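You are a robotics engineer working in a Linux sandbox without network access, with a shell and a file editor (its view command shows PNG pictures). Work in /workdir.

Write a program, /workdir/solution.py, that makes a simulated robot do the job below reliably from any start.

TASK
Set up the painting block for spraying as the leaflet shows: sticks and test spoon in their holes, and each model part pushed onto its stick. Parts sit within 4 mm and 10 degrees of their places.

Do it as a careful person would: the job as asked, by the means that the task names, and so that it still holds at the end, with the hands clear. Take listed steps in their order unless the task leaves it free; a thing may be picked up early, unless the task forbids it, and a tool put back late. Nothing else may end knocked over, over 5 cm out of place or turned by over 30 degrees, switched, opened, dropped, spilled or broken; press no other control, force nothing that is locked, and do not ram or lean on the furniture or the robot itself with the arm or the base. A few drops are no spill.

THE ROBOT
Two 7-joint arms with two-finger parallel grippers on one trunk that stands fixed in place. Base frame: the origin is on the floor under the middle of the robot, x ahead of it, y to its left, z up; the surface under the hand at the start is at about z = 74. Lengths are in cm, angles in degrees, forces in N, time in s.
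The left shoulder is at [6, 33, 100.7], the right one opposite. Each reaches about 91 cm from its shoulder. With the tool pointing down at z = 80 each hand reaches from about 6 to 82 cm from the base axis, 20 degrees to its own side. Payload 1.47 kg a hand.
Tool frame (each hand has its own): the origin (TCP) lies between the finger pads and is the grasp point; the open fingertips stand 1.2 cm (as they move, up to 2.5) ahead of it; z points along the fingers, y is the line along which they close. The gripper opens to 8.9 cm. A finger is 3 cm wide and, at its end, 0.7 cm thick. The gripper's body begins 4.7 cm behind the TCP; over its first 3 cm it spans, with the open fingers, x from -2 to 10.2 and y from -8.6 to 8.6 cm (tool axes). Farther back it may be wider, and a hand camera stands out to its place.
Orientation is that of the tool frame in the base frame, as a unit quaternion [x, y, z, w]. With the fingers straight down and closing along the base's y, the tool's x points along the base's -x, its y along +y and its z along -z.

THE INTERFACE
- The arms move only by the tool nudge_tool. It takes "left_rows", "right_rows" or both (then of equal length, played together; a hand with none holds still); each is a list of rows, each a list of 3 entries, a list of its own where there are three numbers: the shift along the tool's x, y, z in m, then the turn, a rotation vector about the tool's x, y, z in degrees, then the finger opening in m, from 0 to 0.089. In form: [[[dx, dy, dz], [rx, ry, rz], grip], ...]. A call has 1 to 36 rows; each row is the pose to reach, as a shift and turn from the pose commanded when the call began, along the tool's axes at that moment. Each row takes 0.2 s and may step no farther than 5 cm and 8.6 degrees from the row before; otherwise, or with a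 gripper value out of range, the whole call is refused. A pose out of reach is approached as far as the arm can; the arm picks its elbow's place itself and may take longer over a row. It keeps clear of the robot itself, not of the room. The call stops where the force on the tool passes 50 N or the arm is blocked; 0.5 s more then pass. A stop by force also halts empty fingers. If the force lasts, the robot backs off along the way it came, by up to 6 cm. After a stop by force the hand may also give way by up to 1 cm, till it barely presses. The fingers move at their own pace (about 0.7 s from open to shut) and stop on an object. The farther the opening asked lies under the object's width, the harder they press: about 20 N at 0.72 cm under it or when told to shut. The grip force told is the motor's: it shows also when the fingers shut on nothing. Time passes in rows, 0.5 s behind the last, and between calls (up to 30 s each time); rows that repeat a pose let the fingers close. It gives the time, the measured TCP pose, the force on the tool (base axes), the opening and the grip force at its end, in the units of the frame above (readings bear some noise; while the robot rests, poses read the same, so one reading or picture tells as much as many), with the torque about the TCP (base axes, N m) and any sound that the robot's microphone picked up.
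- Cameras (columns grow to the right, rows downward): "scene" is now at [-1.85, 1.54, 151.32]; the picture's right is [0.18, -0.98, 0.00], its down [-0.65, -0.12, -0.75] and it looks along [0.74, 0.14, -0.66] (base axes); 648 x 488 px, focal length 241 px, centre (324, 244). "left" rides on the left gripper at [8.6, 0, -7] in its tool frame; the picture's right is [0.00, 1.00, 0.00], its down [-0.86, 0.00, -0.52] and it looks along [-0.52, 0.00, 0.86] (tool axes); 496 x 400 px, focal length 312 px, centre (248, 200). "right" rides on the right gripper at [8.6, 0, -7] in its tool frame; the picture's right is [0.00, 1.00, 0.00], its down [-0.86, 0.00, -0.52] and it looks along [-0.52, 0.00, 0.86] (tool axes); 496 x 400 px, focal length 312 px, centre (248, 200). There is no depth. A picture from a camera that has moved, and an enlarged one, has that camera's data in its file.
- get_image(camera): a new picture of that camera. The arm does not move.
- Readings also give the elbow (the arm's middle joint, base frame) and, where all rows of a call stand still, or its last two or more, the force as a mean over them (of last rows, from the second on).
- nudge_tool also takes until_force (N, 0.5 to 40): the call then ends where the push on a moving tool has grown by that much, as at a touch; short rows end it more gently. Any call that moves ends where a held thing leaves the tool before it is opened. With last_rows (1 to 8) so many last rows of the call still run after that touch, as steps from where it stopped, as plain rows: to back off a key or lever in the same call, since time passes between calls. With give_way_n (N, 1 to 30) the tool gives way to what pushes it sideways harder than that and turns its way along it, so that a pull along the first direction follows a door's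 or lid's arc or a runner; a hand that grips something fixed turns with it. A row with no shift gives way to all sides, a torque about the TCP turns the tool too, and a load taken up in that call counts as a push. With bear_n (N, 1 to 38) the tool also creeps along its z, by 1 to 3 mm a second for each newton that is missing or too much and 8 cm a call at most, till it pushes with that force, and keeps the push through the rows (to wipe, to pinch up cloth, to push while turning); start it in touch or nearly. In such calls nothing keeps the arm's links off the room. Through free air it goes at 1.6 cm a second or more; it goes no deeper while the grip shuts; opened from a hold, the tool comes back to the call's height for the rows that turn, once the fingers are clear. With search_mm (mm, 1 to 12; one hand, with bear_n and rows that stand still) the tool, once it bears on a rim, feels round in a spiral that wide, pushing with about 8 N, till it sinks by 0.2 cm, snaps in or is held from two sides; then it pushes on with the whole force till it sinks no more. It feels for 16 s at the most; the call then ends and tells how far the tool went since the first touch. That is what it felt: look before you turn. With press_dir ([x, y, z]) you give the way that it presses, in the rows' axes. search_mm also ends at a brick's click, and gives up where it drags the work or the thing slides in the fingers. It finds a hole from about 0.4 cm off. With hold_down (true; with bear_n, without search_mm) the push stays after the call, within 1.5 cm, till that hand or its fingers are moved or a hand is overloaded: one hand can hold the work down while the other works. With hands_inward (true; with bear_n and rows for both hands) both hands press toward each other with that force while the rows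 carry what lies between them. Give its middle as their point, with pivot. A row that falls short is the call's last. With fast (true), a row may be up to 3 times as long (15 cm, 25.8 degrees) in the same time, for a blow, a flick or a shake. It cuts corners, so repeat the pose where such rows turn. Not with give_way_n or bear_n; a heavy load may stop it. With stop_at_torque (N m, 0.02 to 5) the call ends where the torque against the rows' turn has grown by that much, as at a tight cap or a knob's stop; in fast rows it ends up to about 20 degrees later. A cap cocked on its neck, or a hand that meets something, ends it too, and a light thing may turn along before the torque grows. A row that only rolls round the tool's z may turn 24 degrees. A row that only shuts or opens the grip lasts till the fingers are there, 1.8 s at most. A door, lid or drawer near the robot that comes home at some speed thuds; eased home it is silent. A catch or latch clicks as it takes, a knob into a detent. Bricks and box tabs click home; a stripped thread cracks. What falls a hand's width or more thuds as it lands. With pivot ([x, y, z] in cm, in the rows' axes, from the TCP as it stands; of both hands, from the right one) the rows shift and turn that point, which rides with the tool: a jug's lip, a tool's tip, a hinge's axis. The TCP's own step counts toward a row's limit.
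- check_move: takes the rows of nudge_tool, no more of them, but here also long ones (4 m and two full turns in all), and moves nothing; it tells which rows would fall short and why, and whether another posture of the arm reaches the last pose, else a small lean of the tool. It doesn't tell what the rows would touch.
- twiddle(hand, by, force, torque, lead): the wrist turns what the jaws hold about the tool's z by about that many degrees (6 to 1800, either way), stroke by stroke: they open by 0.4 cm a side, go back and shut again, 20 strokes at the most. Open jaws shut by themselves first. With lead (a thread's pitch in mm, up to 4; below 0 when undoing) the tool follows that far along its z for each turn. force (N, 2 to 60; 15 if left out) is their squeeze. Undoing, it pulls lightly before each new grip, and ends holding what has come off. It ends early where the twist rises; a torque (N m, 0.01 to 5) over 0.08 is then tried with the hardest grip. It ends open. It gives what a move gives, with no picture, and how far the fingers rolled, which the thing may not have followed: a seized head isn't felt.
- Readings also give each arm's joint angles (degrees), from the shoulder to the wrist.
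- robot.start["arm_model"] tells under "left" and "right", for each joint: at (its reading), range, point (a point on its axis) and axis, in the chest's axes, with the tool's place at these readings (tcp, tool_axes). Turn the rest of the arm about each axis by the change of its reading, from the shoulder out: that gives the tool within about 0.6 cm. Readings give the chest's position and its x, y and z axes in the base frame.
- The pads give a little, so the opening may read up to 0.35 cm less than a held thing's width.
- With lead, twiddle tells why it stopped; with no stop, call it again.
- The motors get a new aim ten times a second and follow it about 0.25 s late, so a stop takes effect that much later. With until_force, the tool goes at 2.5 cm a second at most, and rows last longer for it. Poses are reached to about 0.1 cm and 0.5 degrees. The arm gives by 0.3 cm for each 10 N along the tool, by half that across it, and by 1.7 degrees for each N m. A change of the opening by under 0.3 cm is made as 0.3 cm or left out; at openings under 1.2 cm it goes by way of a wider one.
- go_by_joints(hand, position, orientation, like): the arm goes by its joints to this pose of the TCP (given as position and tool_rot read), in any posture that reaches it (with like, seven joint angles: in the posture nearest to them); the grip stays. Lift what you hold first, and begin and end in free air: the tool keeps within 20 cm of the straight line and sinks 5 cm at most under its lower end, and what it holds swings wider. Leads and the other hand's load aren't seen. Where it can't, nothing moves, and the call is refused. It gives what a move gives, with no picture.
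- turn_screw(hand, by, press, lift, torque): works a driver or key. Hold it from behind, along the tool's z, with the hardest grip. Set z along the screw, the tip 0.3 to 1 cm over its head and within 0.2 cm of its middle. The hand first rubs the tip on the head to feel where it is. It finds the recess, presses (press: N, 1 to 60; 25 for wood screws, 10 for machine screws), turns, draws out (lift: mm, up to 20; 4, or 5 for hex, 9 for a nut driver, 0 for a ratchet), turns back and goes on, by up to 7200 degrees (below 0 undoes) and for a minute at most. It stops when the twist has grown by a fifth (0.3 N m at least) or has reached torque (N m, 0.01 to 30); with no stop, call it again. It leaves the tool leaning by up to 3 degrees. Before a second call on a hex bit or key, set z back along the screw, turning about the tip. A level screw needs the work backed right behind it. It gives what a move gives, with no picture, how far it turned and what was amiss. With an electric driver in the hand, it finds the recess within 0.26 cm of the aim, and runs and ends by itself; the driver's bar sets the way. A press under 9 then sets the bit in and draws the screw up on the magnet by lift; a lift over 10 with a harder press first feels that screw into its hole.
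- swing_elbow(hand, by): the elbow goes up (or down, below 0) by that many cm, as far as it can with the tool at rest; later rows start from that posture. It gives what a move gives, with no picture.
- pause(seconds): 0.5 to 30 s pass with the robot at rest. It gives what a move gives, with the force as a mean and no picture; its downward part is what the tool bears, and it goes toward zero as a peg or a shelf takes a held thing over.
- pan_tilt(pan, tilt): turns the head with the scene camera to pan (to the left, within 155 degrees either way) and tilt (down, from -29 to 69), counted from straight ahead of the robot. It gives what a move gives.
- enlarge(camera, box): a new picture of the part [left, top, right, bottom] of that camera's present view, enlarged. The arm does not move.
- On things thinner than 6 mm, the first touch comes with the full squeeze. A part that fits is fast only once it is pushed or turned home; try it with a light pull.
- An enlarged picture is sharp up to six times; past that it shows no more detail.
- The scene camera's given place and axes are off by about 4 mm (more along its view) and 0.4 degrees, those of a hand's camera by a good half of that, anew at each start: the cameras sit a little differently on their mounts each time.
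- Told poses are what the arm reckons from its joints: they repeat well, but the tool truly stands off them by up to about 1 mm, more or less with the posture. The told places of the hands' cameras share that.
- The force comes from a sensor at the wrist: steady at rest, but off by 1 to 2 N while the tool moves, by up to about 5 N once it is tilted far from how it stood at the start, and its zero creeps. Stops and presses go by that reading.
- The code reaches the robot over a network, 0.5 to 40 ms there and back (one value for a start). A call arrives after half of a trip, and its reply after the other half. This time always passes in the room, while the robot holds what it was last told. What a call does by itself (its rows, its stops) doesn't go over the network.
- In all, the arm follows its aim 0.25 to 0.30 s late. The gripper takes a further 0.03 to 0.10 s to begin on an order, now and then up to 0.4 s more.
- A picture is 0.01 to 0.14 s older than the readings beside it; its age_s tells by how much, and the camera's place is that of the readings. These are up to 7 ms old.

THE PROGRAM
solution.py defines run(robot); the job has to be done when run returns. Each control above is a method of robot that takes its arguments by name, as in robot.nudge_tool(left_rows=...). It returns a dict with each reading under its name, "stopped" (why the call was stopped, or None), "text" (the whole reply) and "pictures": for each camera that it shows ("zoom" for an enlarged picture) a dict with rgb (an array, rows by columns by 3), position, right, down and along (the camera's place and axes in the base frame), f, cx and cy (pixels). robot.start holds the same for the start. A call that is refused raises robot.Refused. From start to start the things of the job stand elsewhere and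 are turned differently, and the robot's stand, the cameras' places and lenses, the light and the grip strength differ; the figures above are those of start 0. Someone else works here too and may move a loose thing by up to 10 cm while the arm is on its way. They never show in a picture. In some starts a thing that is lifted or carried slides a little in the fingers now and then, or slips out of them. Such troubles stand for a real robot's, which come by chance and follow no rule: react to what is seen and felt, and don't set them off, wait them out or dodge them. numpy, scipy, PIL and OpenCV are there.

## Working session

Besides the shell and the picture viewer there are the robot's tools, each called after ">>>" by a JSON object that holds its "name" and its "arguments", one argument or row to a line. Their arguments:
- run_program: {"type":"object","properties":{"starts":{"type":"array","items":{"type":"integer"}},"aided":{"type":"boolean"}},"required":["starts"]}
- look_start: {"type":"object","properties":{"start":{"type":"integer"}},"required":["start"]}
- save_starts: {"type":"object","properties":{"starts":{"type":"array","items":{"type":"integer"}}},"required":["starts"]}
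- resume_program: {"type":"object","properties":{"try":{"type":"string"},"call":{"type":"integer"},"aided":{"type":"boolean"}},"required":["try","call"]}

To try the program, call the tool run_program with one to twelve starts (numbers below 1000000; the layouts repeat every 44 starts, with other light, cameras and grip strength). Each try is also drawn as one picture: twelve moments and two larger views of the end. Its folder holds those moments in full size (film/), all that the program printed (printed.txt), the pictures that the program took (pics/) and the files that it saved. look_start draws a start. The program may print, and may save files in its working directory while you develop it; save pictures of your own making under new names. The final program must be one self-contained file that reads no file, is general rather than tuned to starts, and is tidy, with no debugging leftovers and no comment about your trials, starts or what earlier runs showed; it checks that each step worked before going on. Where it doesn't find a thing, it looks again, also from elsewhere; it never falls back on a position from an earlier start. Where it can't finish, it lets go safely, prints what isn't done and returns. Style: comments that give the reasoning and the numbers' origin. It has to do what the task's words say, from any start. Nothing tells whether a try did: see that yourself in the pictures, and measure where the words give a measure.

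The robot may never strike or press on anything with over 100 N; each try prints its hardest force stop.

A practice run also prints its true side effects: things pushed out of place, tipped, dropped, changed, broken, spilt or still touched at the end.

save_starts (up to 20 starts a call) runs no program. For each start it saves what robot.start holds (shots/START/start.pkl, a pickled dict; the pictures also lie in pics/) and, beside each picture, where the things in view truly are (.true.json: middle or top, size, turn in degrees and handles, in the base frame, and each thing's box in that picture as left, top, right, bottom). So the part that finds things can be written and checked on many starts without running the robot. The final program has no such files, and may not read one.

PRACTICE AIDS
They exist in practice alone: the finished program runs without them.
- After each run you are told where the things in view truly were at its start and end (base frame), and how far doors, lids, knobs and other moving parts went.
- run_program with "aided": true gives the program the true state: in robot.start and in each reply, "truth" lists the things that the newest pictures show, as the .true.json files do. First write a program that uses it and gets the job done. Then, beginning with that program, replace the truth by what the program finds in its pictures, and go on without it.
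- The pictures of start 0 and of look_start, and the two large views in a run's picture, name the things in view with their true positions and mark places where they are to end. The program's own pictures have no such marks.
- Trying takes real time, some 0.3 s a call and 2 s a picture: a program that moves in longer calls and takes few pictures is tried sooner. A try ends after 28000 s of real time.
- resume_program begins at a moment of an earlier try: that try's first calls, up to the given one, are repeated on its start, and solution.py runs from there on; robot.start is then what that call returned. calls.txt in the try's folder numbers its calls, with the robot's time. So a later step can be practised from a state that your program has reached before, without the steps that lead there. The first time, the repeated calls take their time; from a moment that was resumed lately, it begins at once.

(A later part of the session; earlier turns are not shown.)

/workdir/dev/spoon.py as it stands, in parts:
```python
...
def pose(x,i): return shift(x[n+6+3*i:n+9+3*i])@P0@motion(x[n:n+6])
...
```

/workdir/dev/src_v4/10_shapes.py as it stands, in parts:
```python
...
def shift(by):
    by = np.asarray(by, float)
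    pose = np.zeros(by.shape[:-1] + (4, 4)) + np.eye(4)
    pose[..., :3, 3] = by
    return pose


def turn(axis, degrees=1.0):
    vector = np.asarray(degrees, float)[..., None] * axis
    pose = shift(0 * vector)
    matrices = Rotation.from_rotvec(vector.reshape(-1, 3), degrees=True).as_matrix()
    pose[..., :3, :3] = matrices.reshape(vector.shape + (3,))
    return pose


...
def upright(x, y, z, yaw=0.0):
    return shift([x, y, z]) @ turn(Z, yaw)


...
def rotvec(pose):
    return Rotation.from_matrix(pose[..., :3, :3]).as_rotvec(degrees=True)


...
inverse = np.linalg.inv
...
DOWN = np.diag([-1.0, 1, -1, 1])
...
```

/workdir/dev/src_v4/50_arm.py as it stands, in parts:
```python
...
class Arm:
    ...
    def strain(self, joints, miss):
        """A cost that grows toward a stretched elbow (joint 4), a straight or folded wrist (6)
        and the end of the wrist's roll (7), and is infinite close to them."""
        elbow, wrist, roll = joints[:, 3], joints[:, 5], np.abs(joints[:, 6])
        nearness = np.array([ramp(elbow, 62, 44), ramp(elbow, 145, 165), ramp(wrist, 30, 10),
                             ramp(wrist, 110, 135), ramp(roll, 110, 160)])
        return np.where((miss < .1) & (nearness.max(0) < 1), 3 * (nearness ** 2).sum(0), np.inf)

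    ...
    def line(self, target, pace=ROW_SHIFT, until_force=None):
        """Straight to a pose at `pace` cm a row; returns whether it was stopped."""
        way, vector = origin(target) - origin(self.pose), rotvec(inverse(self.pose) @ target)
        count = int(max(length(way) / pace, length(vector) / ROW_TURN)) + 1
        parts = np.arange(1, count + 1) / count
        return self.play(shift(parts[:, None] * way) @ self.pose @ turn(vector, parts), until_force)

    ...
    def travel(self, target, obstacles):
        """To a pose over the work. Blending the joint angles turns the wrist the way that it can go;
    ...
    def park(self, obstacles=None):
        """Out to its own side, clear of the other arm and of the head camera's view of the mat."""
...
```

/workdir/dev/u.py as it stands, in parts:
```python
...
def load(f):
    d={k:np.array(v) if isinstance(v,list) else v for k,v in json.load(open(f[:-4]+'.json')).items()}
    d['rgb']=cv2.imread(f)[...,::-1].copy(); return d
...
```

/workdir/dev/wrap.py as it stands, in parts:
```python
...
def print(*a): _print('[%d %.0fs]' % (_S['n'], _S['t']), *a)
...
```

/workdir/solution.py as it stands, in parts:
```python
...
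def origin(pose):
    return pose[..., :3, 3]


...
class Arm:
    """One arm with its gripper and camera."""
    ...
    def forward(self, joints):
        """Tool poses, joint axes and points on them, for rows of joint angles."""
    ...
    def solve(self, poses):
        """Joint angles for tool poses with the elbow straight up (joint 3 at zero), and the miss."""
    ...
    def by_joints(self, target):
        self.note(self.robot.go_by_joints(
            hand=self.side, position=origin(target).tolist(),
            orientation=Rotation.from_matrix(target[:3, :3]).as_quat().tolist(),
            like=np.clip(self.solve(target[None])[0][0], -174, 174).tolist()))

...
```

```bash
cd /workdir; sed -n 100,380p dev/src/70_bench.py
```

```text
    def add_row(kind, holes, ring, parts):
        for stick, part in zip([Slot(block, kind, hole, ring) for hole in holes], parts * 2):
            Slot(block, part, stick.hole, under=stick)

    add_row(TALL, RED_HOLES, 'red', (TANK, COWLING))
    Slot(block, SPOON, WHITE_HOLE, 'white')
    add_row(SHORT, YELLOW_HOLES, 'yellow', (WHEEL, SPINNER))
    return block


def make_stand():
    stand = Fixture('stand', STAND, STAND_TOP, STAND_HOLE_DEPTH)
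    for kind, hole in STAND_HOLES:
        slot = Slot(stand, kind, hole)
        slot.thing = Thing(kind, slot.ideal())
    return stand


class Bench:
    """What is where, and the looks that keep that up to date."""

    def __init__(self, robot):
        self.robot = robot
        self.arms = [Arm(robot, 'right'), Arm(robot, 'left')]
        self.fixtures = self.block, self.stand = make_block(), make_stand()
        self.slots = self.stand.slots + self.block.slots
        self.things = [slot.thing for slot in self.stand.slots]
        self.head_mount = np.eye(4)
        self.mat = self.leaflet = self.first_view = None
        self.vain_searches = Counter()

    def slot_of(self, thing):
        return next((slot for slot in self.slots if slot.thing is thing), None)

    def open_slots(self, kind):
        """The empty slots that a kind of thing would go into, whether it belongs there or not."""
        return [slot for slot in self.slots if not slot.thing and (slot.stick() if kind in PARTS else not slot.under)]

    def slot_at(self, kind, pose):
        return next((slot for slot in self.open_slots(kind)
                     if stands(pose) and length(origin(slot.ideal()) - origin(pose)) < slot.depth), None)

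    def loose(self):
        return [thing for thing in self.things if not self.slot_of(thing)]

    def unplaced(self, kind):
        placed = [slot.thing for slot in self.block.slots if slot.kind is kind]
        return [thing for thing in self.things if thing.kind is kind and thing not in placed and stands(thing.pose)]

    def missing(self, kind):
        return sum(slot.kind is kind for slot in self.block.slots) - sum(thing.kind is kind for thing in self.things)

    def take_out(self, thing):
        if self.slot_of(thing):
            self.slot_of(thing).thing = None

    def forget(self, thing):
        self.take_out(thing)
        self.things.remove(thing)

    def bodies(self, *without):
        without += tuple(arm.load for arm in self.arms)
        return ([(fixture.solids[:2], fixture.pose) for fixture in self.fixtures if fixture not in without]
                + [(thing.kind.solids, thing.pose) for thing in self.things if thing not in without])

    def screens(self, *without):
        return self.bodies(*without) + [(LEAFLET, self.leaflet)] + neighbouring_work(self.mat)[:1]

    def obstacles(self, *without):
        return columns(self.bodies(*without) + [leaflet_steps(self.leaflet)] + neighbouring_work(self.mat))

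    def obstacles_to_come(self):
        return columns([(slot.kind.solids, slot.ideal()) for slot in self.block.slots if not slot.thing])

    def heights(self, points):
        return sum(fixture.heights(points) for fixture in self.fixtures)

    def surface(self):
        """A grid over all that a thing may lie on, from the bench's edge to the neighbouring work."""
        points = grid(self.mat[0] + np.array([-21, 34]), self.mat[1] + np.array([-37, 40]))
        return points + self.heights(points)[..., None] * Z

    def free_spots(self, thing):
        """Places on the mat with room round them; first those that both arms reach with ease."""
        cells = np.mgrid[-13:11, -26:25].reshape(2, -1).T
        points = self.mat + np.pad(cells, ((0, 0), (0, 1)))
        gap, room = surroundings(points, self.obstacles(thing) + self.obstacles_to_come(), TABLE)
        worth = np.where(gap > thing.kind.size / 2 + 1, room - length(points - HANDY) / 10, -np.inf)
        spots = []
        while np.isfinite(worth.max()) and len(spots) < 4:
            spots.append(points[worth.argmax()])
            worth[length(points - spots[-1]) < 7] = -np.inf
        return spots

    def ways_out(self, thing):
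        """Level shifts (directions by lengths) and the room that a thing would gain by sliding so;
        minus infinity where it would meet another or fall off what it lies on."""
        ways = turn(Z, np.arange(0, 360, 15))[:, None, :3, 0] * np.arange(13)[:, None]
        points = np.linspace(apply(thing.pose, thing.kind.points[::4]), thing.middle(), 5).reshape(-1, 3)
        gap, room = surroundings(points + ways[:, :, None], self.obstacles(thing), thing.kind.lowest(thing.pose))
        gap, room, ends = gap.min(2), (room + np.minimum(gap, 3)).mean(2), thing.bulk() + 1.3 * ways
        room -= np.maximum(length(ends - HANDY) - 30, 0) / 4  # far out, the arm leaves the hand few ways to turn
        free = (gap > min(gap[0, 0], .3) - .1) & (ends[..., 0] > self.mat[0] - 17)
        free &= self.heights(ends) == self.heights(thing.bulk())
        if thing.kind in (TALL, SHORT):  # the fingertips can roll a stick, but slide along it
            free &= np.abs(ways @ thing.pose[:3, 2]) <= length(ways) / 2
        elif thing.kind is TANK and stands(thing.pose):  # drawn crosswise, it only rocks
            free &= np.abs(ways @ thing.pose[:3, 1]) <= length(ways) / 7
        return ways, np.where(np.cumprod(free, 1), room - room[0, 0] - length(ways) / 8, -np.inf)

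    def take_turn(self, arm):
        """One arm works at a time."""
        for other in self.arms:
            if other is not arm:
                other.park(self.obstacles())

    # Looking round

    def head_view(self, whole=None, point=None, span=None):
        return take_picture(self.robot, 'scene', self.head_mount, whole, point, span)

    def mat_view(self):
        self.take_turn(None)
        return self.head_view(self.head_view(), self.mat + 2 * X + 2 * Z, 62)

    def observer(self, point):
        """The arm that can look at a point from more sides."""
        return max(self.arms, key=lambda arm: len(arm.viewpoints(point, VIEWING, self.obstacles())[0]))

    def tour(self, arm, point, stops=3, distances=VIEWING):
        """Takes the open hand to viewpoints that differ in place and turn, and yields at each."""
        self.take_turn(arm)
        poses, cost = arm.viewpoints(point, distances, self.obstacles())
        eyes = origin(poses @ HAND_CAMERA)
        cost += 12 * covered(point, eyes, self.screens(*self.fixtures))
        arm.opening = WIDE
        for _ in range(min(stops, len(poses))):
            best = cost.argmin()
            arm.travel(poses[best], self.obstacles())
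            yield
            cost += 6 * ramp(length(rotvec(inverse(poses[best]) @ poses)), 120, 0)
            cost += 6 * ramp(length(eyes - eyes[best]), 20, 0)

    def find_fixtures(self):
        """Finds mat, leaflet, block and stand with the head camera; returns the view of the mat."""
        for pan, tilt in ((10, 50), (25, 42), (-5, 56)):
            self.robot.pan_tilt(pan=pan, tilt=tilt)
            whole = self.head_view()
            mat = find_mat(whole)
            if mat is None:
                continue
            close = self.head_view(whole, mat + 2 * X + 2 * Z, 62)
            (block_score, block), (stand_score, stand) = find_block(close, mat), find_stand(close, mat)
            if min(block_score, stand_score) > SEEN:
                self.mat, self.leaflet = mat, find_leaflet(whole, mat)
                self.block.move(block)
                self.stand.move(stand)
                return close
        raise Trouble('the block and the stand of sticks are not to be seen')

    def calibrate(self, arm):
        """Looks at the block with the hand turned three ways, to learn how its camera really sits."""
        shots = [(arm.look([]), arm.pose) for _ in self.tour(arm, origin(self.block.pose) + BLOCK_TOP * Z)]
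        if not shots:
            raise Trouble(f'the {arm.side} hand cannot get a look at the block')
        correction, block = find_mount(shots, self.block.pose)
        views = [view.moved(view.pose @ correction @ inverse(view.pose)) for view, _ in shots]
        if min(score(view, BLOCK, block) for view in views) < SEEN:
            raise Trouble(f'the {arm.side} hand\'s pictures of the block do not agree')
        arm.mount = arm.mount @ correction
        self.block.move(block)

    def prepare(self):
        """Learns the cameras' errors and where everything stands."""
        for arm in self.arms:
            arm.park()
        close = self.find_fixtures()
        as_seen = self.block.pose
        for arm in self.arms:
            self.calibrate(arm)
        # The hands have found the block to a mm, and that shows how far off the head camera is.
        first = np.append(close.axes @ (origin(as_seen) - origin(self.block.pose)), np.zeros(3))
        scenes = [(close, BLOCK, lambda state: as_told(close, state) @ self.block.pose)]
        self.head_mount = self.head_mount @ inverse(motion(adjust(scenes, first, (.4, .4, .8, .4, .4, .4), .5)))
        self.take_turn(None)
        self.first_view = view = self.find_fixtures().behind(self.screens())
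        spots = [spot for spot in odd_spots(view, self.surface()) if spot[2] < TABLE + 1]
        found = [(value, Thing(kind, pose)) for kind in PARTS
                 for value, pose in find_loose(view, spots, kind, kind.stances[:1])]
        for value, thing in sorted(found, key=lambda item: -item[0]):
            if value > .6 and self.missing(thing.kind) and self.is_new(thing):
                self.things.append(thing)

    def is_new(self, thing):
        """Whether it is clear of all known things; only a part may have a stick's shaft inside it."""
        return all(solid.gap(apply(inverse(other.pose), thing.bulk())) > .3
                   for other in self.things for solid in other.kind.solids[:1 if thing.kind in PARTS else 2])

    def survey(self):
        """Checks with the head camera that the fixtures and the loose things are where they were."""
        view = self.mat_view()
        for fixture in self.fixtures:
            value, pose = refind(view.behind(self.screens(fixture)), fixture.solids, fixture.pose, 1)
            if value < SEEN:
                value, pose = refind(view, fixture.solids, fixture.pose, 11, 45)
            if value > SEEN:
                fixture.move(pose)
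        for thing in self.loose():
            if not self.measure([view], thing):
                self.forget(thing)

    def overviews(self):
        """Yields views with an earlier one to compare them to, if any: the head's view of the bench,
        first for what has changed, then a hand's view of each sixth of it."""
        view = self.mat_view()
        yield view, self.first_view
        yield view, None
        for x, y in ((12, 0), (12, 23), (-10, 23), (-10, 0), (-10, -22), (14, -22)):
            point = self.mat + [x, y, 0]
            arm = self.observer(point)
            for _ in self.tour(arm, point, 1, VIEWING[1:]):
                yield arm.look([]), None

    def guesses(self, view, spots, kind):
        """Where a view suggests a kind of thing, the likeliest first. Only parts can stand outside a slot."""
        found = find_loose(view, spots, kind, kind.flat_stances[kind not in PARTS:])
        found += find_loose(view, [origin(slot.ideal()) for slot in self.open_slots(kind)], kind, kind.stances[:1])
        # Any straight edge passes for a shaft, so the bulk has to show by itself.
        return [Thing(kind, pose) for value, pose in sorted(found, key=lambda item: -item[0])
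                if value > SEEN and score(view, kind.solids[:1], pose) > .15]

    def seek(self):
        """Looks everywhere for whatever is missing."""
        def wanted():
            return [kind for kind in KINDS if self.missing(kind) and self.vain_searches[kind] < 2]

        views, tried = self.overviews(), []
        while wanted():
            view, earlier = next(views, (None, None))
            if view is None:
                self.vain_searches.update(wanted())
                break
            view = view.behind(self.screens())
            spots = odd_spots(view, self.surface(), earlier)
            for kind in wanted():
                patience = self.missing(kind) + 1
                for guess in self.guesses(view, spots, kind):
                    fresh = all(length(guess.bulk() - other.bulk()) > 3 for other in tried if other.kind is kind)
                    if patience and self.missing(kind) and fresh and self.is_new(guess):
                        tried.append(guess)
                        patience -= 1
                        self.examine(guess)

    # Looking closely

    def examine(self, guess):
        """Finds out from three sides whether a thing is about where it is guessed to be, and how it lies."""
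        kind, point = guess.kind, guess.bulk()
        arm = self.observer(point)
        # Known things are hidden with a margin, or the fit might settle on one of them.
        hiding = self.screens(*self.things) + [(thing.kind.shrouds, thing.pose) for thing in self.things]
        views = [arm.look(hiding, point, kind.size + 9) for _ in self.tour(arm, point)]
        if len(views) < 3:
            return
        thing = Thing(kind, find_fallen(views, kind, point))
        seen = np.median([score(view, kind.solids, thing.pose) for view in views]) > SEEN
        sunken = kind.lowest(thing.pose) < TABLE - .5 or thing.bulk()[2] < TABLE + self.heights(thing.bulk()) - .5
        if seen and not sunken and self.is_new(thing):
            self.things.append(thing)
            slot = self.slot_at(kind, thing.pose)
            if slot:
                slot.thing = thing
            for level in () if slot else TABLE + np.array([0, STAND_TOP, BLOCK_TOP]):
                if abs(kind.lowest(thing.pose) - level) < .5:
                    thing.pose = kind.settled(thing.pose, level)

    def check_fixture(self, arm, fixture):
        """Measures a fixture in the arm's present posture, so that the arm's own error drops out."""
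        plain = arm.look([])
        view = plain.behind(self.screens(fixture))
```

```bash
cd /workdir/dev; cat build.sh; cat > x1.py <<'E'


def run(robot):
    np.set_printoptions(precision=1, suppress=True, linewidth=160)
    arms = [Arm(robot, 'right'), Arm(robot, 'left')]
    print(robot.start['text'][:1500])
    for arm in arms:
        print(arm.side, origin(arm.pose), arm.pose[:3, 2], arm.pose[:3, 0], arm.joints, arm.solve(arm.pose[None]))
        print(arm.forward(arm.solve(arm.pose[None])[0])[2])
        try:
            arm.by_joints(arm.pose)
            print('ok', arm.joints)
        except robot.Refused as e:
            print('refused', e)
E
./build.sh dev/x1.py; tail -5 ../solution.py
```

```text
#!/bin/bash
# build.sh [extra files...]
cd /workdir; cat dev/src/*.py > dev/sol.py; cat dev/sol.py "$@" > solution.py; python3 -m py_compile solution.py
        try:
            arm.by_joints(arm.pose)
            print('ok', arm.joints)
        except robot.Refused as e:
            print('refused', e)
```

>>> {"name": "resume_program", "arguments": {
  "try": "033_start39",
  "call": 479
}}

```text
start 39: the program ran to its end; ended at 884 s after 2 calls; force stops 0; side effects: none; picture: runs/034_start39/film.png
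truly, at the start (base frame, cm): painting block middle [43.8, 21.0, 75.8], turned -90.0 degrees; short painting stick middle [38.5, 46.8, 78.8], turned -97.0 degrees; model wheel middle [24.8, 27.7, 74.7], turned 134.0 degrees; short painting stick middle [38.1, 42.6, 78.9], turned -97.0 degrees; model spinner middle [28.6, 13.2, 75.4], turned -59.0 degrees; short painting stick middle [37.6, 38.3, 78.9], turned -97.0 degrees; model wheel middle [49.1, -0.3, 74.7], turned 52.0 degrees; short painting stick middle [42.8, 46.3, 78.9], turned -97.0 degrees; model spinner middle [26.2, -6.7, 75.4], turned -165.0 degrees; tall painting stick middle [41.8, 37.7, 80.8], turned -97.0 degrees; primed drop tank middle [44.5, -7.6, 75.1], turned -163.0 degrees; tall painting stick middle [47.0, 45.8, 80.8], turned -97.0 degrees; round cowling middle [54.7, 22.3, 75.1], turned 50.0 degrees; tall painting stick middle [46.5, 41.5, 80.8], turned -97.0 degrees; primed drop tank middle [31.4, 19.7, 75.1], turned -148.0 degrees; tall painting stick middle [46.0, 37.2, 80.8], turned -97.0 degrees
truly, at the end (base frame, cm): painting block middle [43.8, 21.0, 75.8], turned -90.0 degrees; short painting stick middle [40.9, 19.4, 79.1], turned 70.0 degrees; model wheel middle [24.8, 27.7, 74.7], turned 134.0 degrees; short painting stick middle [40.7, 13.6, 79.1], turned 127.0 degrees; model spinner middle [28.6, 13.2, 75.4], turned -59.0 degrees; short painting stick middle [40.7, 25.3, 79.0], turned -177.0 degrees; short painting stick middle [40.8, 31.1, 79.0], turned 150.0 degrees; model spinner middle [40.7, 25.3, 83.2], turned 157.0 degrees; tall painting stick middle [46.7, 19.4, 81.0], turned -90.0 degrees; tall painting stick middle [46.7, 13.7, 81.0], turned 160.0 degrees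; round cowling middle [46.7, 13.9, 86.9], turned 19.0 degrees; tall painting stick middle [46.7, 31.1, 81.0], turned -95.0 degrees; primed drop tank middle [46.8, 19.4, 86.9], turned 0.0 degrees; tall painting stick middle [46.7, 25.3, 81.0], turned 18.0 degrees; round cowling middle [46.6, 25.4, 86.9], turned -33.0 degrees; test spoon middle [43.9, 9.7, 80.5], turned -90.0 degrees
time_s: 881.2
left_position: [29.98, 65.0, 110.03]
left_tool_rot: [0.906, 0.424, 0.002, -0.002]
left_force: [0.2, 0.1, -0.1]
left_wrist_torque: [-0.01, -0.01, -0.01]
left_gripper_width: 3.56
left_gripper_force: 0.0
left_joint angles: [-51.2, -15.2, -1.6, 110.9, -0.5, 84.0, -2.4]
left_elbow: [4.2, 31.1, 130.4]
right_position: [28.67, 25.43, 93.68]
right_tool_rot: [0.071, 0.997, -0.002, 0.0]
right_force: [0.0, -0.4, -0.3]
right_wrist_torque: [0.05, -0.03, 0.01]
right_gripper_width: 4.81
right_gripper_force: 0.0
right_joint angles: [41.1, 39.3, 41.3, 75.7, -25.7, 74.5, -89.1]
right_elbow: [19.99, -16.22, 120.91]
right hand out of reach, approached as far as the arm can: row 8 (row 8: the arm would meet the other arm; short by 0.6 cm and 1.0 degrees)
right joints allow a turn about the tool's z of: [280.0, 0.0]
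chest position: [0.01, 0.0, 100.69]
chest axes: [[1.0, 0.0001, 0.0], [-0.0001, 1.0, 0.0], [0.0, 0.0, 1.0]]
head pan, tilt: [10.1, 50.1]
right [28.7 25.4 93.7] [-0. -0. -1.] [-1.   0.1 -0. ] [ 41.1  39.3  41.3  75.7 -25.7  74.5 -89.1] (array([[  68.8,   32.8,    0. ,   76.6,   -0.1,   70.8, -103. ]]), array([0.]))
[[[  6.  -33.  100.7]
  [  6.  -33.  100.7]
  [ 11.7 -18.2 125.3]
  [ 13.3 -14.1 122.5]
  [ 25.9  18.4 118.4]
  [ 25.9  18.4 118.4]
  [ 28.7  25.5 108.7]]]
ok [  67.2   33.     2.4   76.3   -1.7   71.1 -102. ]
left [ 30.  65. 110.] [ 0.  0. -1.] [0.6 0.8 0. ] [-51.2 -15.2  -1.6 110.9  -0.5  84.   -2.4] (array([[-53.1, -15.2,   0. , 110.8,  -0.1,  84. ,  -2.9]]), array([0.]))
[[[  6.   33.  100.7]
  [  6.   33.  100.7]
  [  1.4  26.9 129. ]
  [  4.4  30.9 130.3]
  [ 25.4  58.8 134.7]
  [ 25.4  58.8 134.7]
  [ 30.   64.9 125. ]]]
ok [-51.2 -15.2  -1.6 110.8  -0.5  84.   -2.4]
```

View /workdir/runs/033_start39/film.png

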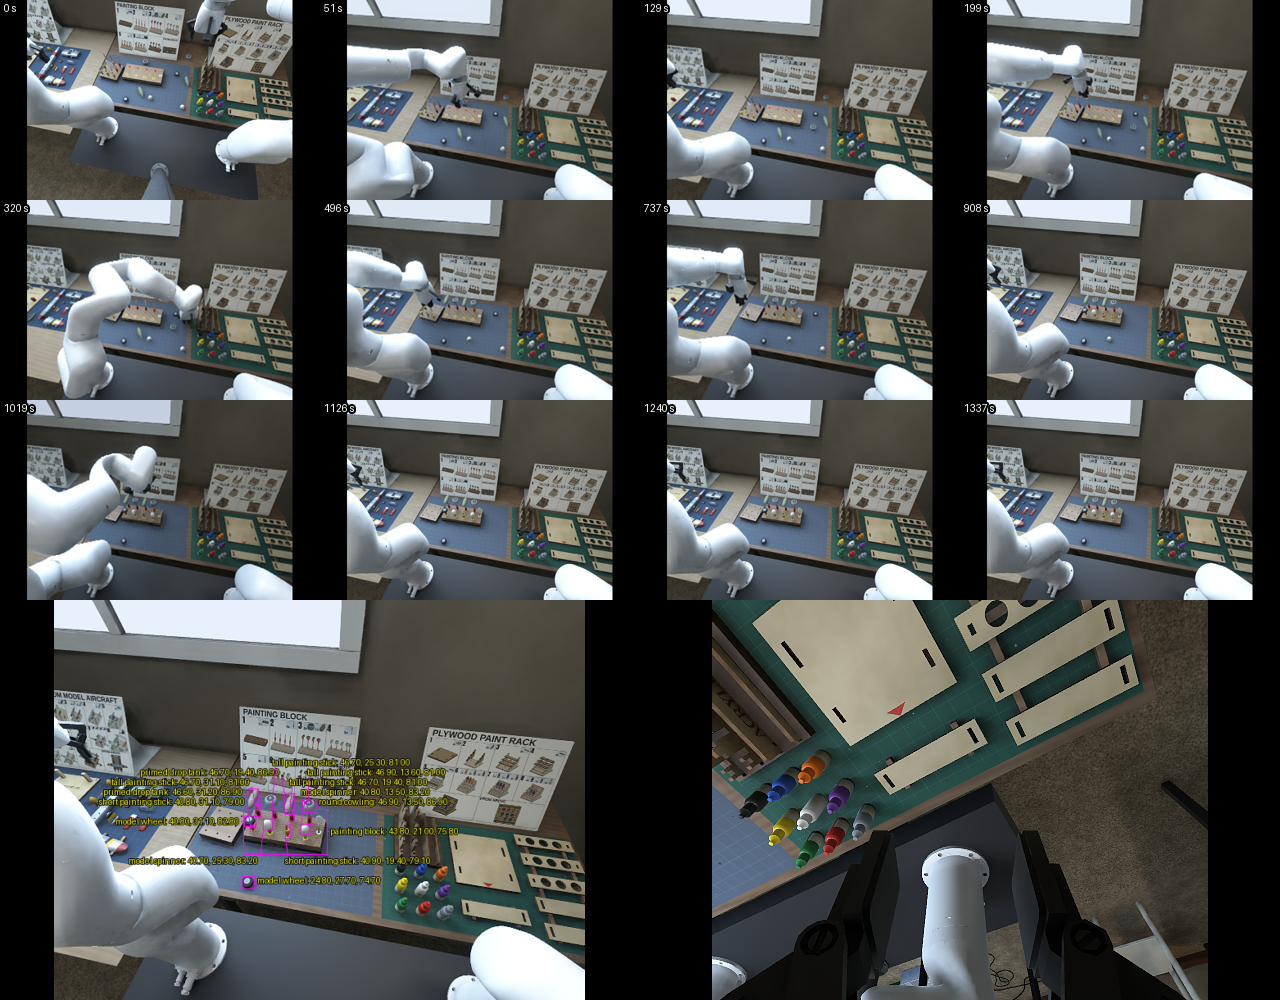

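```bash
cd /workdir; sed -n 425,520p dev/src/70_bench.py; sed -n 1,32p dev/src/70_bench.py; cat dev/t34.py; cat dev/wrap.py; python3 - <<'E'
import pickle, numpy as np
L=pickle.load(open('/workdir/dev/layouts.pkl','rb'))
print(type(L), len(L))
k=list(L)[0] if isinstance(L,dict) else 0
print(L[k])
E
```

```text
    def check_grip(self, arm, *earlier):
        """Measures how the held thing sits in the fingers. Mostly that is as it was taken, so only clear
        evidence counts for its having sunk or swung between the pads. Earlier pictures, with other
        backgrounds, keep the background's edges from passing for its own. Returns all the pictures."""
        kind, pose = arm.load.kind, arm.pose @ arm.grip
        view = arm.look(self.screens(), apply(pose, kind.height / 2 * Z), kind.size + 2)
        del view.hiding[1]  # the load itself
        views = [view] + [old.moved(view.pose @ inverse(old.pose)) for old in earlier]
        # In the shade of the fingers white and grey say nothing, and the spoon's bowl is lost.
        solids = [Solid(solid.points, None if solid.tone in ('white', 'grey') else solid.tone) for solid in kind.solids]
        if kind is SPOON:
            solids[0].tone = 'mask'
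        frame = upright(*apply(pose, arm.hold.point), yaw_of(arm.pose @ turn(Z, 90)) - 90)
        spread = np.array((.1, .06, .05, .6, 1.5, 2) if kind in PARTS else (.05, .06, .03, .6, .4, 1))
        kept = fit(views, solids, pose, spread, frame, reach=.15)
        sink, swing = np.diag([0, 0, 1, 0, 6, 0])[[2, 4]]  # 1 cm and 6 degrees; twice that is searched
        moved = [best_fit(views, solids, kept, spread + way, frame, np.outer(steps, way))
                 for way, steps in ((sink, np.linspace(-2, -.2, 13)), (swing, np.linspace(-2, 2, 49)))]
        best = max(moved + [kept], key=lambda pose: evidence(views, solids, pose) + .09 * (pose is kept))
        arm.grip = inverse(arm.pose) @ best
        return views

    def go_over(self, arm, pose, solids, target, hiding):
        """Goes over the work near a pose, to where the hand camera sees most of a target."""
        across = pose[:3, 1] * [1, 1, 0]
        steps = np.array([a * across + b * np.cross(across, Z) for a in (0, -5, 5, -8, 8) for b in (0, -4, 4)])
        poses = shift(steps) @ arm.overhead(pose)
        seen = np.array([outline(arm.camera(pose, hiding), solids, target).seen for pose in poses])
        cost = arm.effort(poses, arm.width, self.obstacles()) / 30 + length(steps) / 60 - seen
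        arm.travel(poses[cost.argmin()], self.obstacles())

    def go_over_mat(self, arm):
        """Goes to where the camera sees the held thing's lower end against the bare mat; against the
        dotted cardboard it hardly shows. If no such place is within reach, the hand only rises."""
        pose = arm.overhead(arm.pose)
        camera = arm.camera(pose, [])
        behind = camera.on_plane(camera.project(origin(pose @ arm.grip)), self.mat)
        poses = np.array([arm.overhead(shift(spot - behind) @ pose) for spot in self.free_spots(arm.load) or [behind]])
        cost = arm.effort(poses, arm.width, self.obstacles())
        arm.travel(poses[cost.argmin()] if np.isfinite(cost).any() else pose, self.obstacles())

    def inspect(self):
        """Measures from three sides how everything sits on the block."""
        point = origin(self.block.pose) + 8 * Z
        arm = self.observer(point)
        views = [self.check_fixture(arm, self.block).moved(inverse(self.block.pose)) for _ in self.tour(arm, point)]
        views = [view.moved(self.block.pose) for view in views]
        topped = [slot.under for slot in self.block.slots if slot.thing]
        for slot in self.block.slots:
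            if slot.thing and slot not in topped and not self.measure(views, slot.thing):
                self.forget(slot.thing)


# ----------------------------------------------------------------- the bench

SEEN = .45  # a true match scores 0.6 to 0.85, bare table or another thing mostly under 0.4
HANDY = np.array([50, 0, TABLE])  # both arms reach here with ease
VIEWING = (29, 38)  # distances at which a hand camera takes in the block, and a sixth of the bench


class Thing:
    def __init__(self, kind, pose):
        self.kind, self.pose = kind, pose

    def middle(self):
        return apply(self.pose, self.kind.height / 2 * Z)

    def bulk(self):
        return apply(self.pose, self.kind.solids[0].middle)


class Fixture:
    """The block or the stand: something flat with holes."""

    def __init__(self, name, solids, top, depth):
        self.name, self.solids, self.top, self.depth = name, solids, top, depth
        self.pose, self.slots = np.eye(4), []

    def heights(self, points):
        """Its height over the table under each of the points."""
        own = apply(inverse(self.pose), points)
        return self.top * np.all(np.abs(own[..., :2]) < self.solids[1].points[:, :2].max(0), axis=-1)

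from t7 import *
far=lambda p: length(np.array([[6,33],[6,-33]])-p[:2]).min()
def layout(seed):
    g=np.random.default_rng(seed); U=g.uniform
    r=R(); r.start=pickle.load(open('../shots/0/start.pkl','rb')); j=Chk(r); j.out=[]; j.order=[]; j.notes=[]
    j.mat=m=np.array([U(59,71.5),U(0,22),TABLE]); j.leaflet=upright(m[0]+U(18.5,22),m[1]+U(-1,1),TABLE,U(-4,4))
    def pts(b): return np.vstack([apply(p,s.points) for S,p in b for s in S])
    def gap(a,b): return min(beside(pts(a),c).min() for c in columns(b))
    while True:
        j.block.move(upright(m[0]+U(-6,10),m[1]+U(-6,7),TABLE,U(-180,180)))
        j.stand.move(upright(m[0]+U(-12,8),m[1]+U(18,25),TABLE,U(-102,-78)))
        B,S=[(BLOCK[:1],j.block.pose)],[(STAND[:1],j.stand.pose)]
        if min(gap(B,S),gap(S,B))>1.5 and far(origin(j.block.pose))<73 and gap(B,[leaflet_steps(j.leaflet)])>2: break
    for kind in PARTS*2:
        while True:
            t=Thing(kind,upright(m[0]+U(-17,22),m[1]+U(-32,19 if g.random()<.4 else 0),TABLE,U(0,360)))
            if min(beside(apply(t.pose,kind.points),c).min() for c in j.obstacles())>2.3 and far(origin(t.pose))<85.5: j.things.append(t); break
    return j
class Chk(Dry):
    def inspect(s): s.out.append("|")
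    def carry(s,p):
        if p.hold:
            a=p.arm
            for nm,P,load,op in (('a',p.pick,0,p.opening),('b',p.pick,1,0),('c',p.place,1,0),('d',p.place,0,p.hold.opening(1))):
                a.load=p.thing if load else None; a.hold=p.hold; a.grip=inverse(p.pick)@p.thing.pose; a.opening=op; a.width=max(op,p.hold.width)
                o=a.overhead(P); st=a.strain(*a.solve(o[None]))[0]; lean=length(rotvec(inverse(P)@o))
                if not np.isfinite(st) or lean>16: s.out.append('[%s lean %.0f%s]'%(nm,lean,'' if np.isfinite(st) else ' UNREACH'))
            a.load=None
        Dry.carry(s,p)
        sl=s.slot_of(p.thing)
        if sl in s.block.slots: s.order.append(s.block.slots.index(sl))
if __name__=='__main__':
  for s in map(int,sys.argv[1:]):
    j=layout(s); t0=time.time()
    try: j.work()
    except StopIteration: pass
    miss=[str(x) for x in j.block.slots if not x.thing]
    import re
    odd=[o for o in j.out if '^' in o or not re.match(r'^\w\w\d:[0-8][lr]',o)]
    print(s,'blk',origin(j.block.pose)[:2].round(0),round(yaw_of(j.block.pose)),*odd,'t%.0f'%(time.time()-t0),'MISSING %s'%miss if miss else '',flush=True)


# ======================= development wrapper
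import pickle as _pk, time as _tm, traceback as _tb
np.set_printoptions(precision=2, suppress=True, linewidth=220)
_S = dict(n=0, pic=0, truth=[], t=0, log=[], view=None, all={})
_NAMES = {'tall stick': 'tall', 'short stick': 'short', 'test spoon': 'spoon', 'drop tank': 'tank', 'cowling': 'cowling', 'wheel': 'wheel', 'spinner': 'spinner'}
_print = print; _T0 = _tm.time(); _CAP = 3900
def print(*a): _print('[%d %.0fs]' % (_S['n'], _S['t']), *a)
class _Spy:
    def __init__(s, r): s.r = r; s.start = r.start; s.Refused = r.Refused
    def __getattr__(s, name):
        def call(**kw):
            _S['n'] += 1
            if _tm.time() - _T0 > _CAP: raise RuntimeError('time cap')
            try: r = getattr(s.r, name)(**kw)
            except s.r.Refused as e:
                print('REFUSED', name, e); raise
            if name in ('get_image', 'enlarge'): _S['pic'] += 1; _S['truth'] = r.get('truth') or []
            else:
                ex = [l for l in r['text'].split('\n') if l and not l.startswith(('left_', 'right_', 'time_s', 'chest', 'head pan', 'left joints', 'right joints'))]
                h = 'left' if 'left_rows' in kw or kw.get('hand') == 'left' else 'right'
                _S['log'].append(dict(tag='move', n=_S['n'], name=name, h=h, kw=kw, r={k: v for k, v in r.items() if k.startswith(h) or k in ('stopped', 'time_s')}, ex=ex))
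                ex = [l for l in ex if 'changed by as much' not in l]
                if ex: print('   >>', name, ' | '.join(ex)[:300], 'F', r.get(h + '_force'), 'w', r.get(h + '_gripper_width'))
            _S['t'] = r.get('time_s', _S['t'])
            return r
        return call
_take = take_picture
def take_picture(*a, **k):
    v = _take(*a, **k); v.index = _S['pic'] - 1; _S['view'] = v
    _S['log'].append(dict(tag='pic', n=_S['n'], view=_dump(v), truth=_S['truth'])); return v
_mv = View.moved
def _moved(self, change):
    v = _mv(self, change); v.index = self.index; return v
View.moved = _moved
def _dump(v): return dict(index=v.index, pose=v.pose, f=v.f, centre=v.centre, hiding=[([s.points for s in S], p) for S, p in v.hiding])
def _true(kind, pose):
    c = apply(pose, {'cowling': 1.15, 'wheel': .75, 'drop tank': 1.1}.get(kind.name, kind.height / 2) * Z); ts = [t for t in _S['truth'] if _NAMES[kind.name] in t['name']]
    if not ts: return ''
    t = min(ts, key=lambda t: length(c - t['centre']))
    return 'err %s tilt %.1f/%s%s' % (c - t['centre'], lean_of(pose), t['tilt'], '' if not kind.keyed else ' yaw %.1f' % wrap(yaw_of(pose) - t['yaw']))
_fit = fit
def fit(views, solids, pose, spread, frame=None, prior=None, reach=.3):
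    out = _fit(views, solids, pose, spread, frame, prior, reach)
    who = _tb.extract_stack(limit=2)[0].name
    if who not in ('find_loose', 'best_fit', 'find_fallen', '<listcomp>') and hasattr(views[0], 'index'):
        _S['sc'] = score(views[0], solids, out)
        _S['log'].append(dict(tag='fit', who=who, n=_S['n'], views=[_dump(v) for v in views], solids=[(s.points, s.tone) for s in solids], pose=pose, spread=spread, frame=frame, prior=prior, reach=reach, out=out, truth=_S['truth']))
    return out
_bf = best_fit
def best_fit(views, solids, prior, spread, frame, starts):
    out = _bf(views, solids, prior, spread, frame, starts)
    _S['sc'] = score(views[0], solids, out)
    _S['log'].append(dict(tag='fit', who=_tb.extract_stack(limit=2)[0].name, n=_S['n'], views=[_dump(v) for v in views], solids=[(s.points, s.tone) for s in solids], pose=prior, spread=spread, frame=frame, prior=prior, starts=starts, out=out, truth=_S['truth']))
    return out
_ff = find_fallen
def find_fallen(views, kind, point):
    out = _ff(views, kind, point)
    print('EXAMINE', kind.name, point, '->', apply(out, kind.solids[0].middle), 'up', out[2, :3], ['%.2f' % score(v, kind.solids, out) for v in views], _true(kind, out))
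    _S['log'].append(dict(tag='fit', who='fallen', kind=kind.name, point=point, n=_S['n'], views=[_dump(v) for v in views], solids=[(s.points, s.tone) for s in kind.solids], pose=out, out=out, truth=_S['truth']))
    return out
def _after(cls, name, say):
    f = getattr(cls, name)
    def g(self, *a, **k):
        old = {arm: arm.grip for arm in getattr(self, 'arms', [])}
        r = f(self, *a, **k); _S['old'] = old; say(self, r, *a); return r
    setattr(cls, name, g)
def _before(cls, name, say):
    f = getattr(cls, name)
    def g(self, *a, **k):
        say(self, *a); return f(self, *a, **k)
    setattr(cls, name, g)
def _blk(j):
    ts = [t for t in _S['truth'] if t['name'] == 'painting block']
    return 'block %s %.2f' % (origin(j.block.pose), yaw_of(j.block.pose)) + (' true %s %s' % (ts[0]['centre'][:2], ts[0]['yaw']) if ts else '')
_after(Bench, 'calibrate', lambda j, r, arm: print('mount', arm.side, origin(arm.mount), rotvec(arm.mount), _blk(j)))
def _state(j):
    _S['log'].append(dict(tag='state', n=_S['n'], mat=j.mat, leaflet=j.leaflet, head=j.head_mount, fixtures=[f.pose for f in j.fixtures], mounts=[a.mount for a in j.arms], parked=[a.parked for a in j.arms],
        things=[(t.kind.name, t.pose, j.slots.index(j.slot_of(t)) if j.slot_of(t) else None) for t in j.things]))
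def _sv(j, r, *a):
    _S['job'] = j; _state(j)
    print('survey', [(t.kind.name[:5], *np.round(origin(t.pose)[:2], 1).tolist(), round(lean_of(t.pose))) for t in j.loose()])
    print('TRUE', [(t['name'].split()[-1][:5], *t['centre'], t['tilt']) for t in _S['truth'] if t['centre'][2] < 78 or t['tilt'] > 8])
_after(Bench, 'survey', _sv)
_after(Bench, 'prepare', _sv)
def _ms(j, r, views, th, *a):
    s = j.slot_of(th)
    print('  locate' if len(views) == 1 else '  inspect', th.kind.name, r, '%.2f' % _S['sc'], _true(th.kind, th.pose),
          *(('off', th.middle() - Thing(th.kind, s.ideal()).middle(), '%.1f' % wrap(yaw_of(th.pose) - yaw_of(s.ideal())) if th.kind.keyed else '', 'miss %.2f' % s.miss()) if s and s.fixture is j.block else ()))
_after(Bench, 'measure', _ms)
def _sg(j, r, arm, *a):
    k = arm.load.kind; d = arm.grip @ inverse(_S['old'][arm]); print('  grip %.2f' % _S['sc'], 'w', arm.width, 'd', apply(arm.grip, arm.hold.point) - apply(_S['old'][arm], arm.hold.point), rotvec(d), _true(k, arm.pose @ arm.grip))
_after(Bench, 'check_grip', _sg)
_after(Bench, 'check_fixture', lambda j, r, arm, f: print('  fixture %.2f' % _S['sc'], _blk(j) if f is j.block else ('stand %s %.2f' % (origin(f.pose), yaw_of(f.pose)))))
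_after(Bench, 'check_hole', lambda j, r, arm, slot: print('  hole %.2f' % _S['sc'], origin(slot.fixture.pose)))
def _pick(j, plan):
    _state(j)
    goal = plan.place @ inverse(plan.pick) @ plan.thing.pose; slot = j.slot_at(plan.thing.kind, goal)
    print('PICK', plan.thing.kind.name, origin(plan.thing.pose), 'lean %.0f' % lean_of(plan.thing.pose), plan.arm.side, 'cost %.1f tilt %.0f w %.1f' % (plan.cost, np.degrees(np.arcsin(-plan.pick[2, 0])), plan.hold.width), '->', (slot.fixture.name, str(slot)) if slot else ('TABLE', origin(goal), round(lean_of(goal))), 'cpu %.0f' % _tm.process_time())
_before(Job, 'grasp', _pick)
_before(Job, 'drag', lambda j, p: (_state(j), print('DRAG', p.thing.kind.name, p.thing.bulk(), 'by', origin(p.place) - origin(p.pick), p.arm.side, 'tip', apply(p.pick, TIP * Z) - p.thing.bulk(), 'x', p.pick[:3, 0])))
_before(Bench, 'seek', lambda j: [print('SEEK', k.name) for k in KINDS if j.missing(k)])
_line = Arm.line
def _ln(self, target, pace=ROW_SHIFT, until_force=None):
    r = _line(self, target, pace, until_force)
    if until_force and (r or self.load): print('  touch', r, 'left', origin(self.pose) - origin(target), 'load z %.2f' % (self.pose @ self.grip)[2, 3] if self.load else '')
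    return r
Arm.line = _ln
_run = run
def run(robot):
    t = _tm.time(); c = _tm.process_time()
    try: _run(_Spy(robot))
    except Exception: _print(_tb.format_exc())
    _pk.dump(_S['log'], open('log.pkl', 'wb'))
    _print(' ' * 5000 + '\n' + 'real %.0f cpu %.0f calls %d pics %d' % (_tm.time() - t, _tm.process_time() - c, _S['n'], _S['pic']))
<class 'list'> 20
{'mat': array([59.5, 21. , 74. ]), 'leaflet': array([[ 9.97102181e-01, -7.60739106e-02, -6.98462655e-11,
         7.79984842e+01],
       [ 7.60739106e-02,  9.97102181e-01, -5.39091492e-11,
         2.08620814e+01],
       [ 7.37449435e-11,  4.84394517e-11,  1.00000000e+00,
         7.40030930e+01],
       [ 0.00000000e+00,  0.00000000e+00,  0.00000000e+00,
         1.00000000e+00]]), 'block': array([[-0.2923717 , -0.95630476,  0.        , 64.5       ],
       [ 0.95630476, -0.2923717 ,  0.        , 20.2       ],
       [ 0.        ,  0.        ,  1.        , 74.        ],
       [ 0.        ,  0.        ,  0.        ,  1.        ]]), 'stand': array([[ 6.97564737e-02,  9.97564050e-01,  0.00000000e+00,
         6.00857143e+01],
       [-9.97564050e-01,  6.97564737e-02,  0.00000000e+00,
         4.19142857e+01],
       [ 0.00000000e+00,  0.00000000e+00,  1.00000000e+00,
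         7.40000000e+01],
       [ 0.00000000e+00,  0.00000000e+00,  0.00000000e+00,
         1.00000000e+00]]), 'parts': [('wheel', array([[ 0.37460659, -0.92718385,  0.        , 55.3       ],
       [ 0.92718385,  0.37460659,  0.        , -9.6       ],
       [ 0.        ,  0.        ,  1.        , 74.        ],
       [ 0.        ,  0.        ,  0.        ,  1.        ]])), ('spinner', array([[ 0.88294759, -0.46947156,  0.        , 47.8       ],
       [ 0.46947156,  0.88294759,  0.        , 21.3       ],
       [ 0.        ,  0.        ,  1.        , 74.        ],
       [ 0.        ,  0.        ,  0.        ,  1.        ]])), ('wheel', array([[-0.88294759, -0.46947156,  0.        , 47.3       ],
       [ 0.46947156, -0.88294759,  0.        , 11.7       ],
       [ 0.        ,  0.        ,  1.        , 74.        ],
       [ 0.        ,  0.        ,  0.        ,  1.        ]])), ('spinner', array([[ 0.25881905,  0.96592583,  0.        , 63.        ],
       [-0.96592583,  0.25881905,  0.        , -2.7       ],
       [ 0.        ,  0.        ,  1.        , 74.        ],
       [ 0.        ,  0.        ,  0.        ,  1.        ]])), ('drop tank', array([[ 0.17364818,  0.98480775,  0.        , 51.4       ],
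       [-0.98480775,  0.17364818,  0.        ,  0.3       ],
       [ 0.        ,  0.        ,  1.        , 74.        ],
       [ 0.        ,  0.        ,  0.        ,  1.        ]])), ('cowling', array([[-0.99026807, -0.1391731 ,  0.        , 51.1       ],
       [ 0.1391731 , -0.99026807,  0.        , 30.1       ],
       [ 0.        ,  0.        ,  1.        , 74.        ],
       [ 0.        ,  0.        ,  0.        ,  1.        ]])), ('drop tank', array([[-0.2923717 ,  0.95630476,  0.        , 71.1       ],
       [-0.95630476, -0.2923717 ,  0.        ,  0.5       ],
       [ 0.        ,  0.        ,  1.        , 74.        ],
       [ 0.        ,  0.        ,  0.        ,  1.        ]])), ('cowling', array([[ 1. ,  0. ,  0. , 77.5],
       [ 0. ,  1. ,  0. , -6. ],
       [ 0. ,  0. ,  1. , 74. ],
       [ 0. ,  0. ,  0. ,  1. ]]))]}
```

```bash
cd /workdir/dev; cat > x1.py <<'E'


def run(robot):
    import pickle, re
    np.set_printoptions(precision=1, suppress=True, linewidth=160)
    arms = [Arm(robot, 'right'), Arm(robot, 'left')]
    R, L = arms
    out = []
    def probe(arm, name, poses):
        steps = inverse(arm.pose) @ poses
        rows = [[(origin(s) / 100).tolist(), rotvec(s).tolist(), arm.opening / 100] for s in steps]
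        try:
            t = robot.check_move(**{arm.side + '_rows': rows})['text']
        except robot.Refused as e:
            t = 'REFUSED %s' % e
        out.append((arm.side, name, poses, t))
    R.line(shift([10, -10, 5]) @ R.pose)
    for arm, other in ((R, L), (L, R)):
        other.park([])
        for yaw in range(-135, 180, 45):
            base = upright(42, 8, 98, yaw) @ DOWN
            if not np.isfinite(arm.strain(*arm.solve(base[None]))[0]):
                continue
            try:
                arm.travel(base, [])
            except (Trouble, robot.Refused) as e:
                print(arm.side, yaw, e); continue
            for sy in (33, -33):
                for ang in (0, 40):
                    for z in (78, 94, 106):
                        d = turn(Z, -np.sign(sy) * ang)[:3, 0]
                        pts = [np.array([6, sy, z]) + r * d for r in np.arange(40, 9, -1.)]
                        poses = np.array([upright(*p, yaw) @ DOWN for p in pts])
                        probe(arm, (yaw, sy, ang, z), poses)
    pickle.dump(out, open('probe.pkl', 'wb'))
    print(out[1][3])
E
./build.sh dev/x1.py
```

```text
(no output)
```

>>> {"name": "resume_program", "arguments": {
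  "try": "033_start39",
  "call": 479
}}

```text
start 39: the program ran to its end; ended at 939 s after 164 calls; force stops 0; side effects: none; picture: runs/035_start39/film.png
truly, at the start (base frame, cm): painting block middle [43.8, 21.0, 75.8], turned -90.0 degrees; short painting stick middle [38.5, 46.8, 78.8], turned -97.0 degrees; model wheel middle [24.8, 27.7, 74.7], turned 134.0 degrees; short painting stick middle [38.1, 42.6, 78.9], turned -97.0 degrees; model spinner middle [28.6, 13.2, 75.4], turned -59.0 degrees; short painting stick middle [37.6, 38.3, 78.9], turned -97.0 degrees; model wheel middle [49.1, -0.3, 74.7], turned 52.0 degrees; short painting stick middle [42.8, 46.3, 78.9], turned -97.0 degrees; model spinner middle [26.2, -6.7, 75.4], turned -165.0 degrees; tall painting stick middle [41.8, 37.7, 80.8], turned -97.0 degrees; primed drop tank middle [44.5, -7.6, 75.1], turned -163.0 degrees; tall painting stick middle [47.0, 45.8, 80.8], turned -97.0 degrees; round cowling middle [54.7, 22.3, 75.1], turned 50.0 degrees; tall painting stick middle [46.5, 41.5, 80.8], turned -97.0 degrees; primed drop tank middle [31.4, 19.7, 75.1], turned -148.0 degrees; tall painting stick middle [46.0, 37.2, 80.8], turned -97.0 degrees
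truly, at the end (base frame, cm): painting block middle [43.8, 21.0, 75.8], turned -90.0 degrees; short painting stick middle [40.9, 19.4, 79.1], turned 70.0 degrees; model wheel middle [24.8, 27.7, 74.7], turned 134.0 degrees; short painting stick middle [40.7, 13.6, 79.1], turned 127.0 degrees; model spinner middle [28.6, 13.2, 75.4], turned -59.0 degrees; short painting stick middle [40.7, 25.3, 79.0], turned -177.0 degrees; model wheel middle [40.8, 31.1, 82.8], turned -166.0 degrees; short painting stick middle [40.8, 31.1, 79.0], turned 150.0 degrees; model spinner middle [40.7, 25.3, 83.2], turned 157.0 degrees; tall painting stick middle [46.7, 19.4, 81.0], turned -90.0 degrees; primed drop tank middle [46.6, 31.2, 86.9], turned 0.0 degrees; tall painting stick middle [46.7, 13.7, 81.0], turned 160.0 degrees; round cowling middle [46.7, 13.9, 86.9], turned 19.0 degrees; tall painting stick middle [46.7, 31.1, 81.0], turned -95.0 degrees; primed drop tank middle [46.8, 19.4, 86.9], turned 0.0 degrees; tall painting stick middle [46.7, 25.3, 81.0], turned 18.0 degrees
right hand would fall short: row 1, 2, 3, 4, 5, 6, 7, 8, 9, 10, 11, 12, 13, 14, 15, 16, 26, 27, 28, 29, 30, 31 (row 1: the arm is stretched; short by 8.4 cm and 0.0 degrees; no clear posture reaches the last pose from here)
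```

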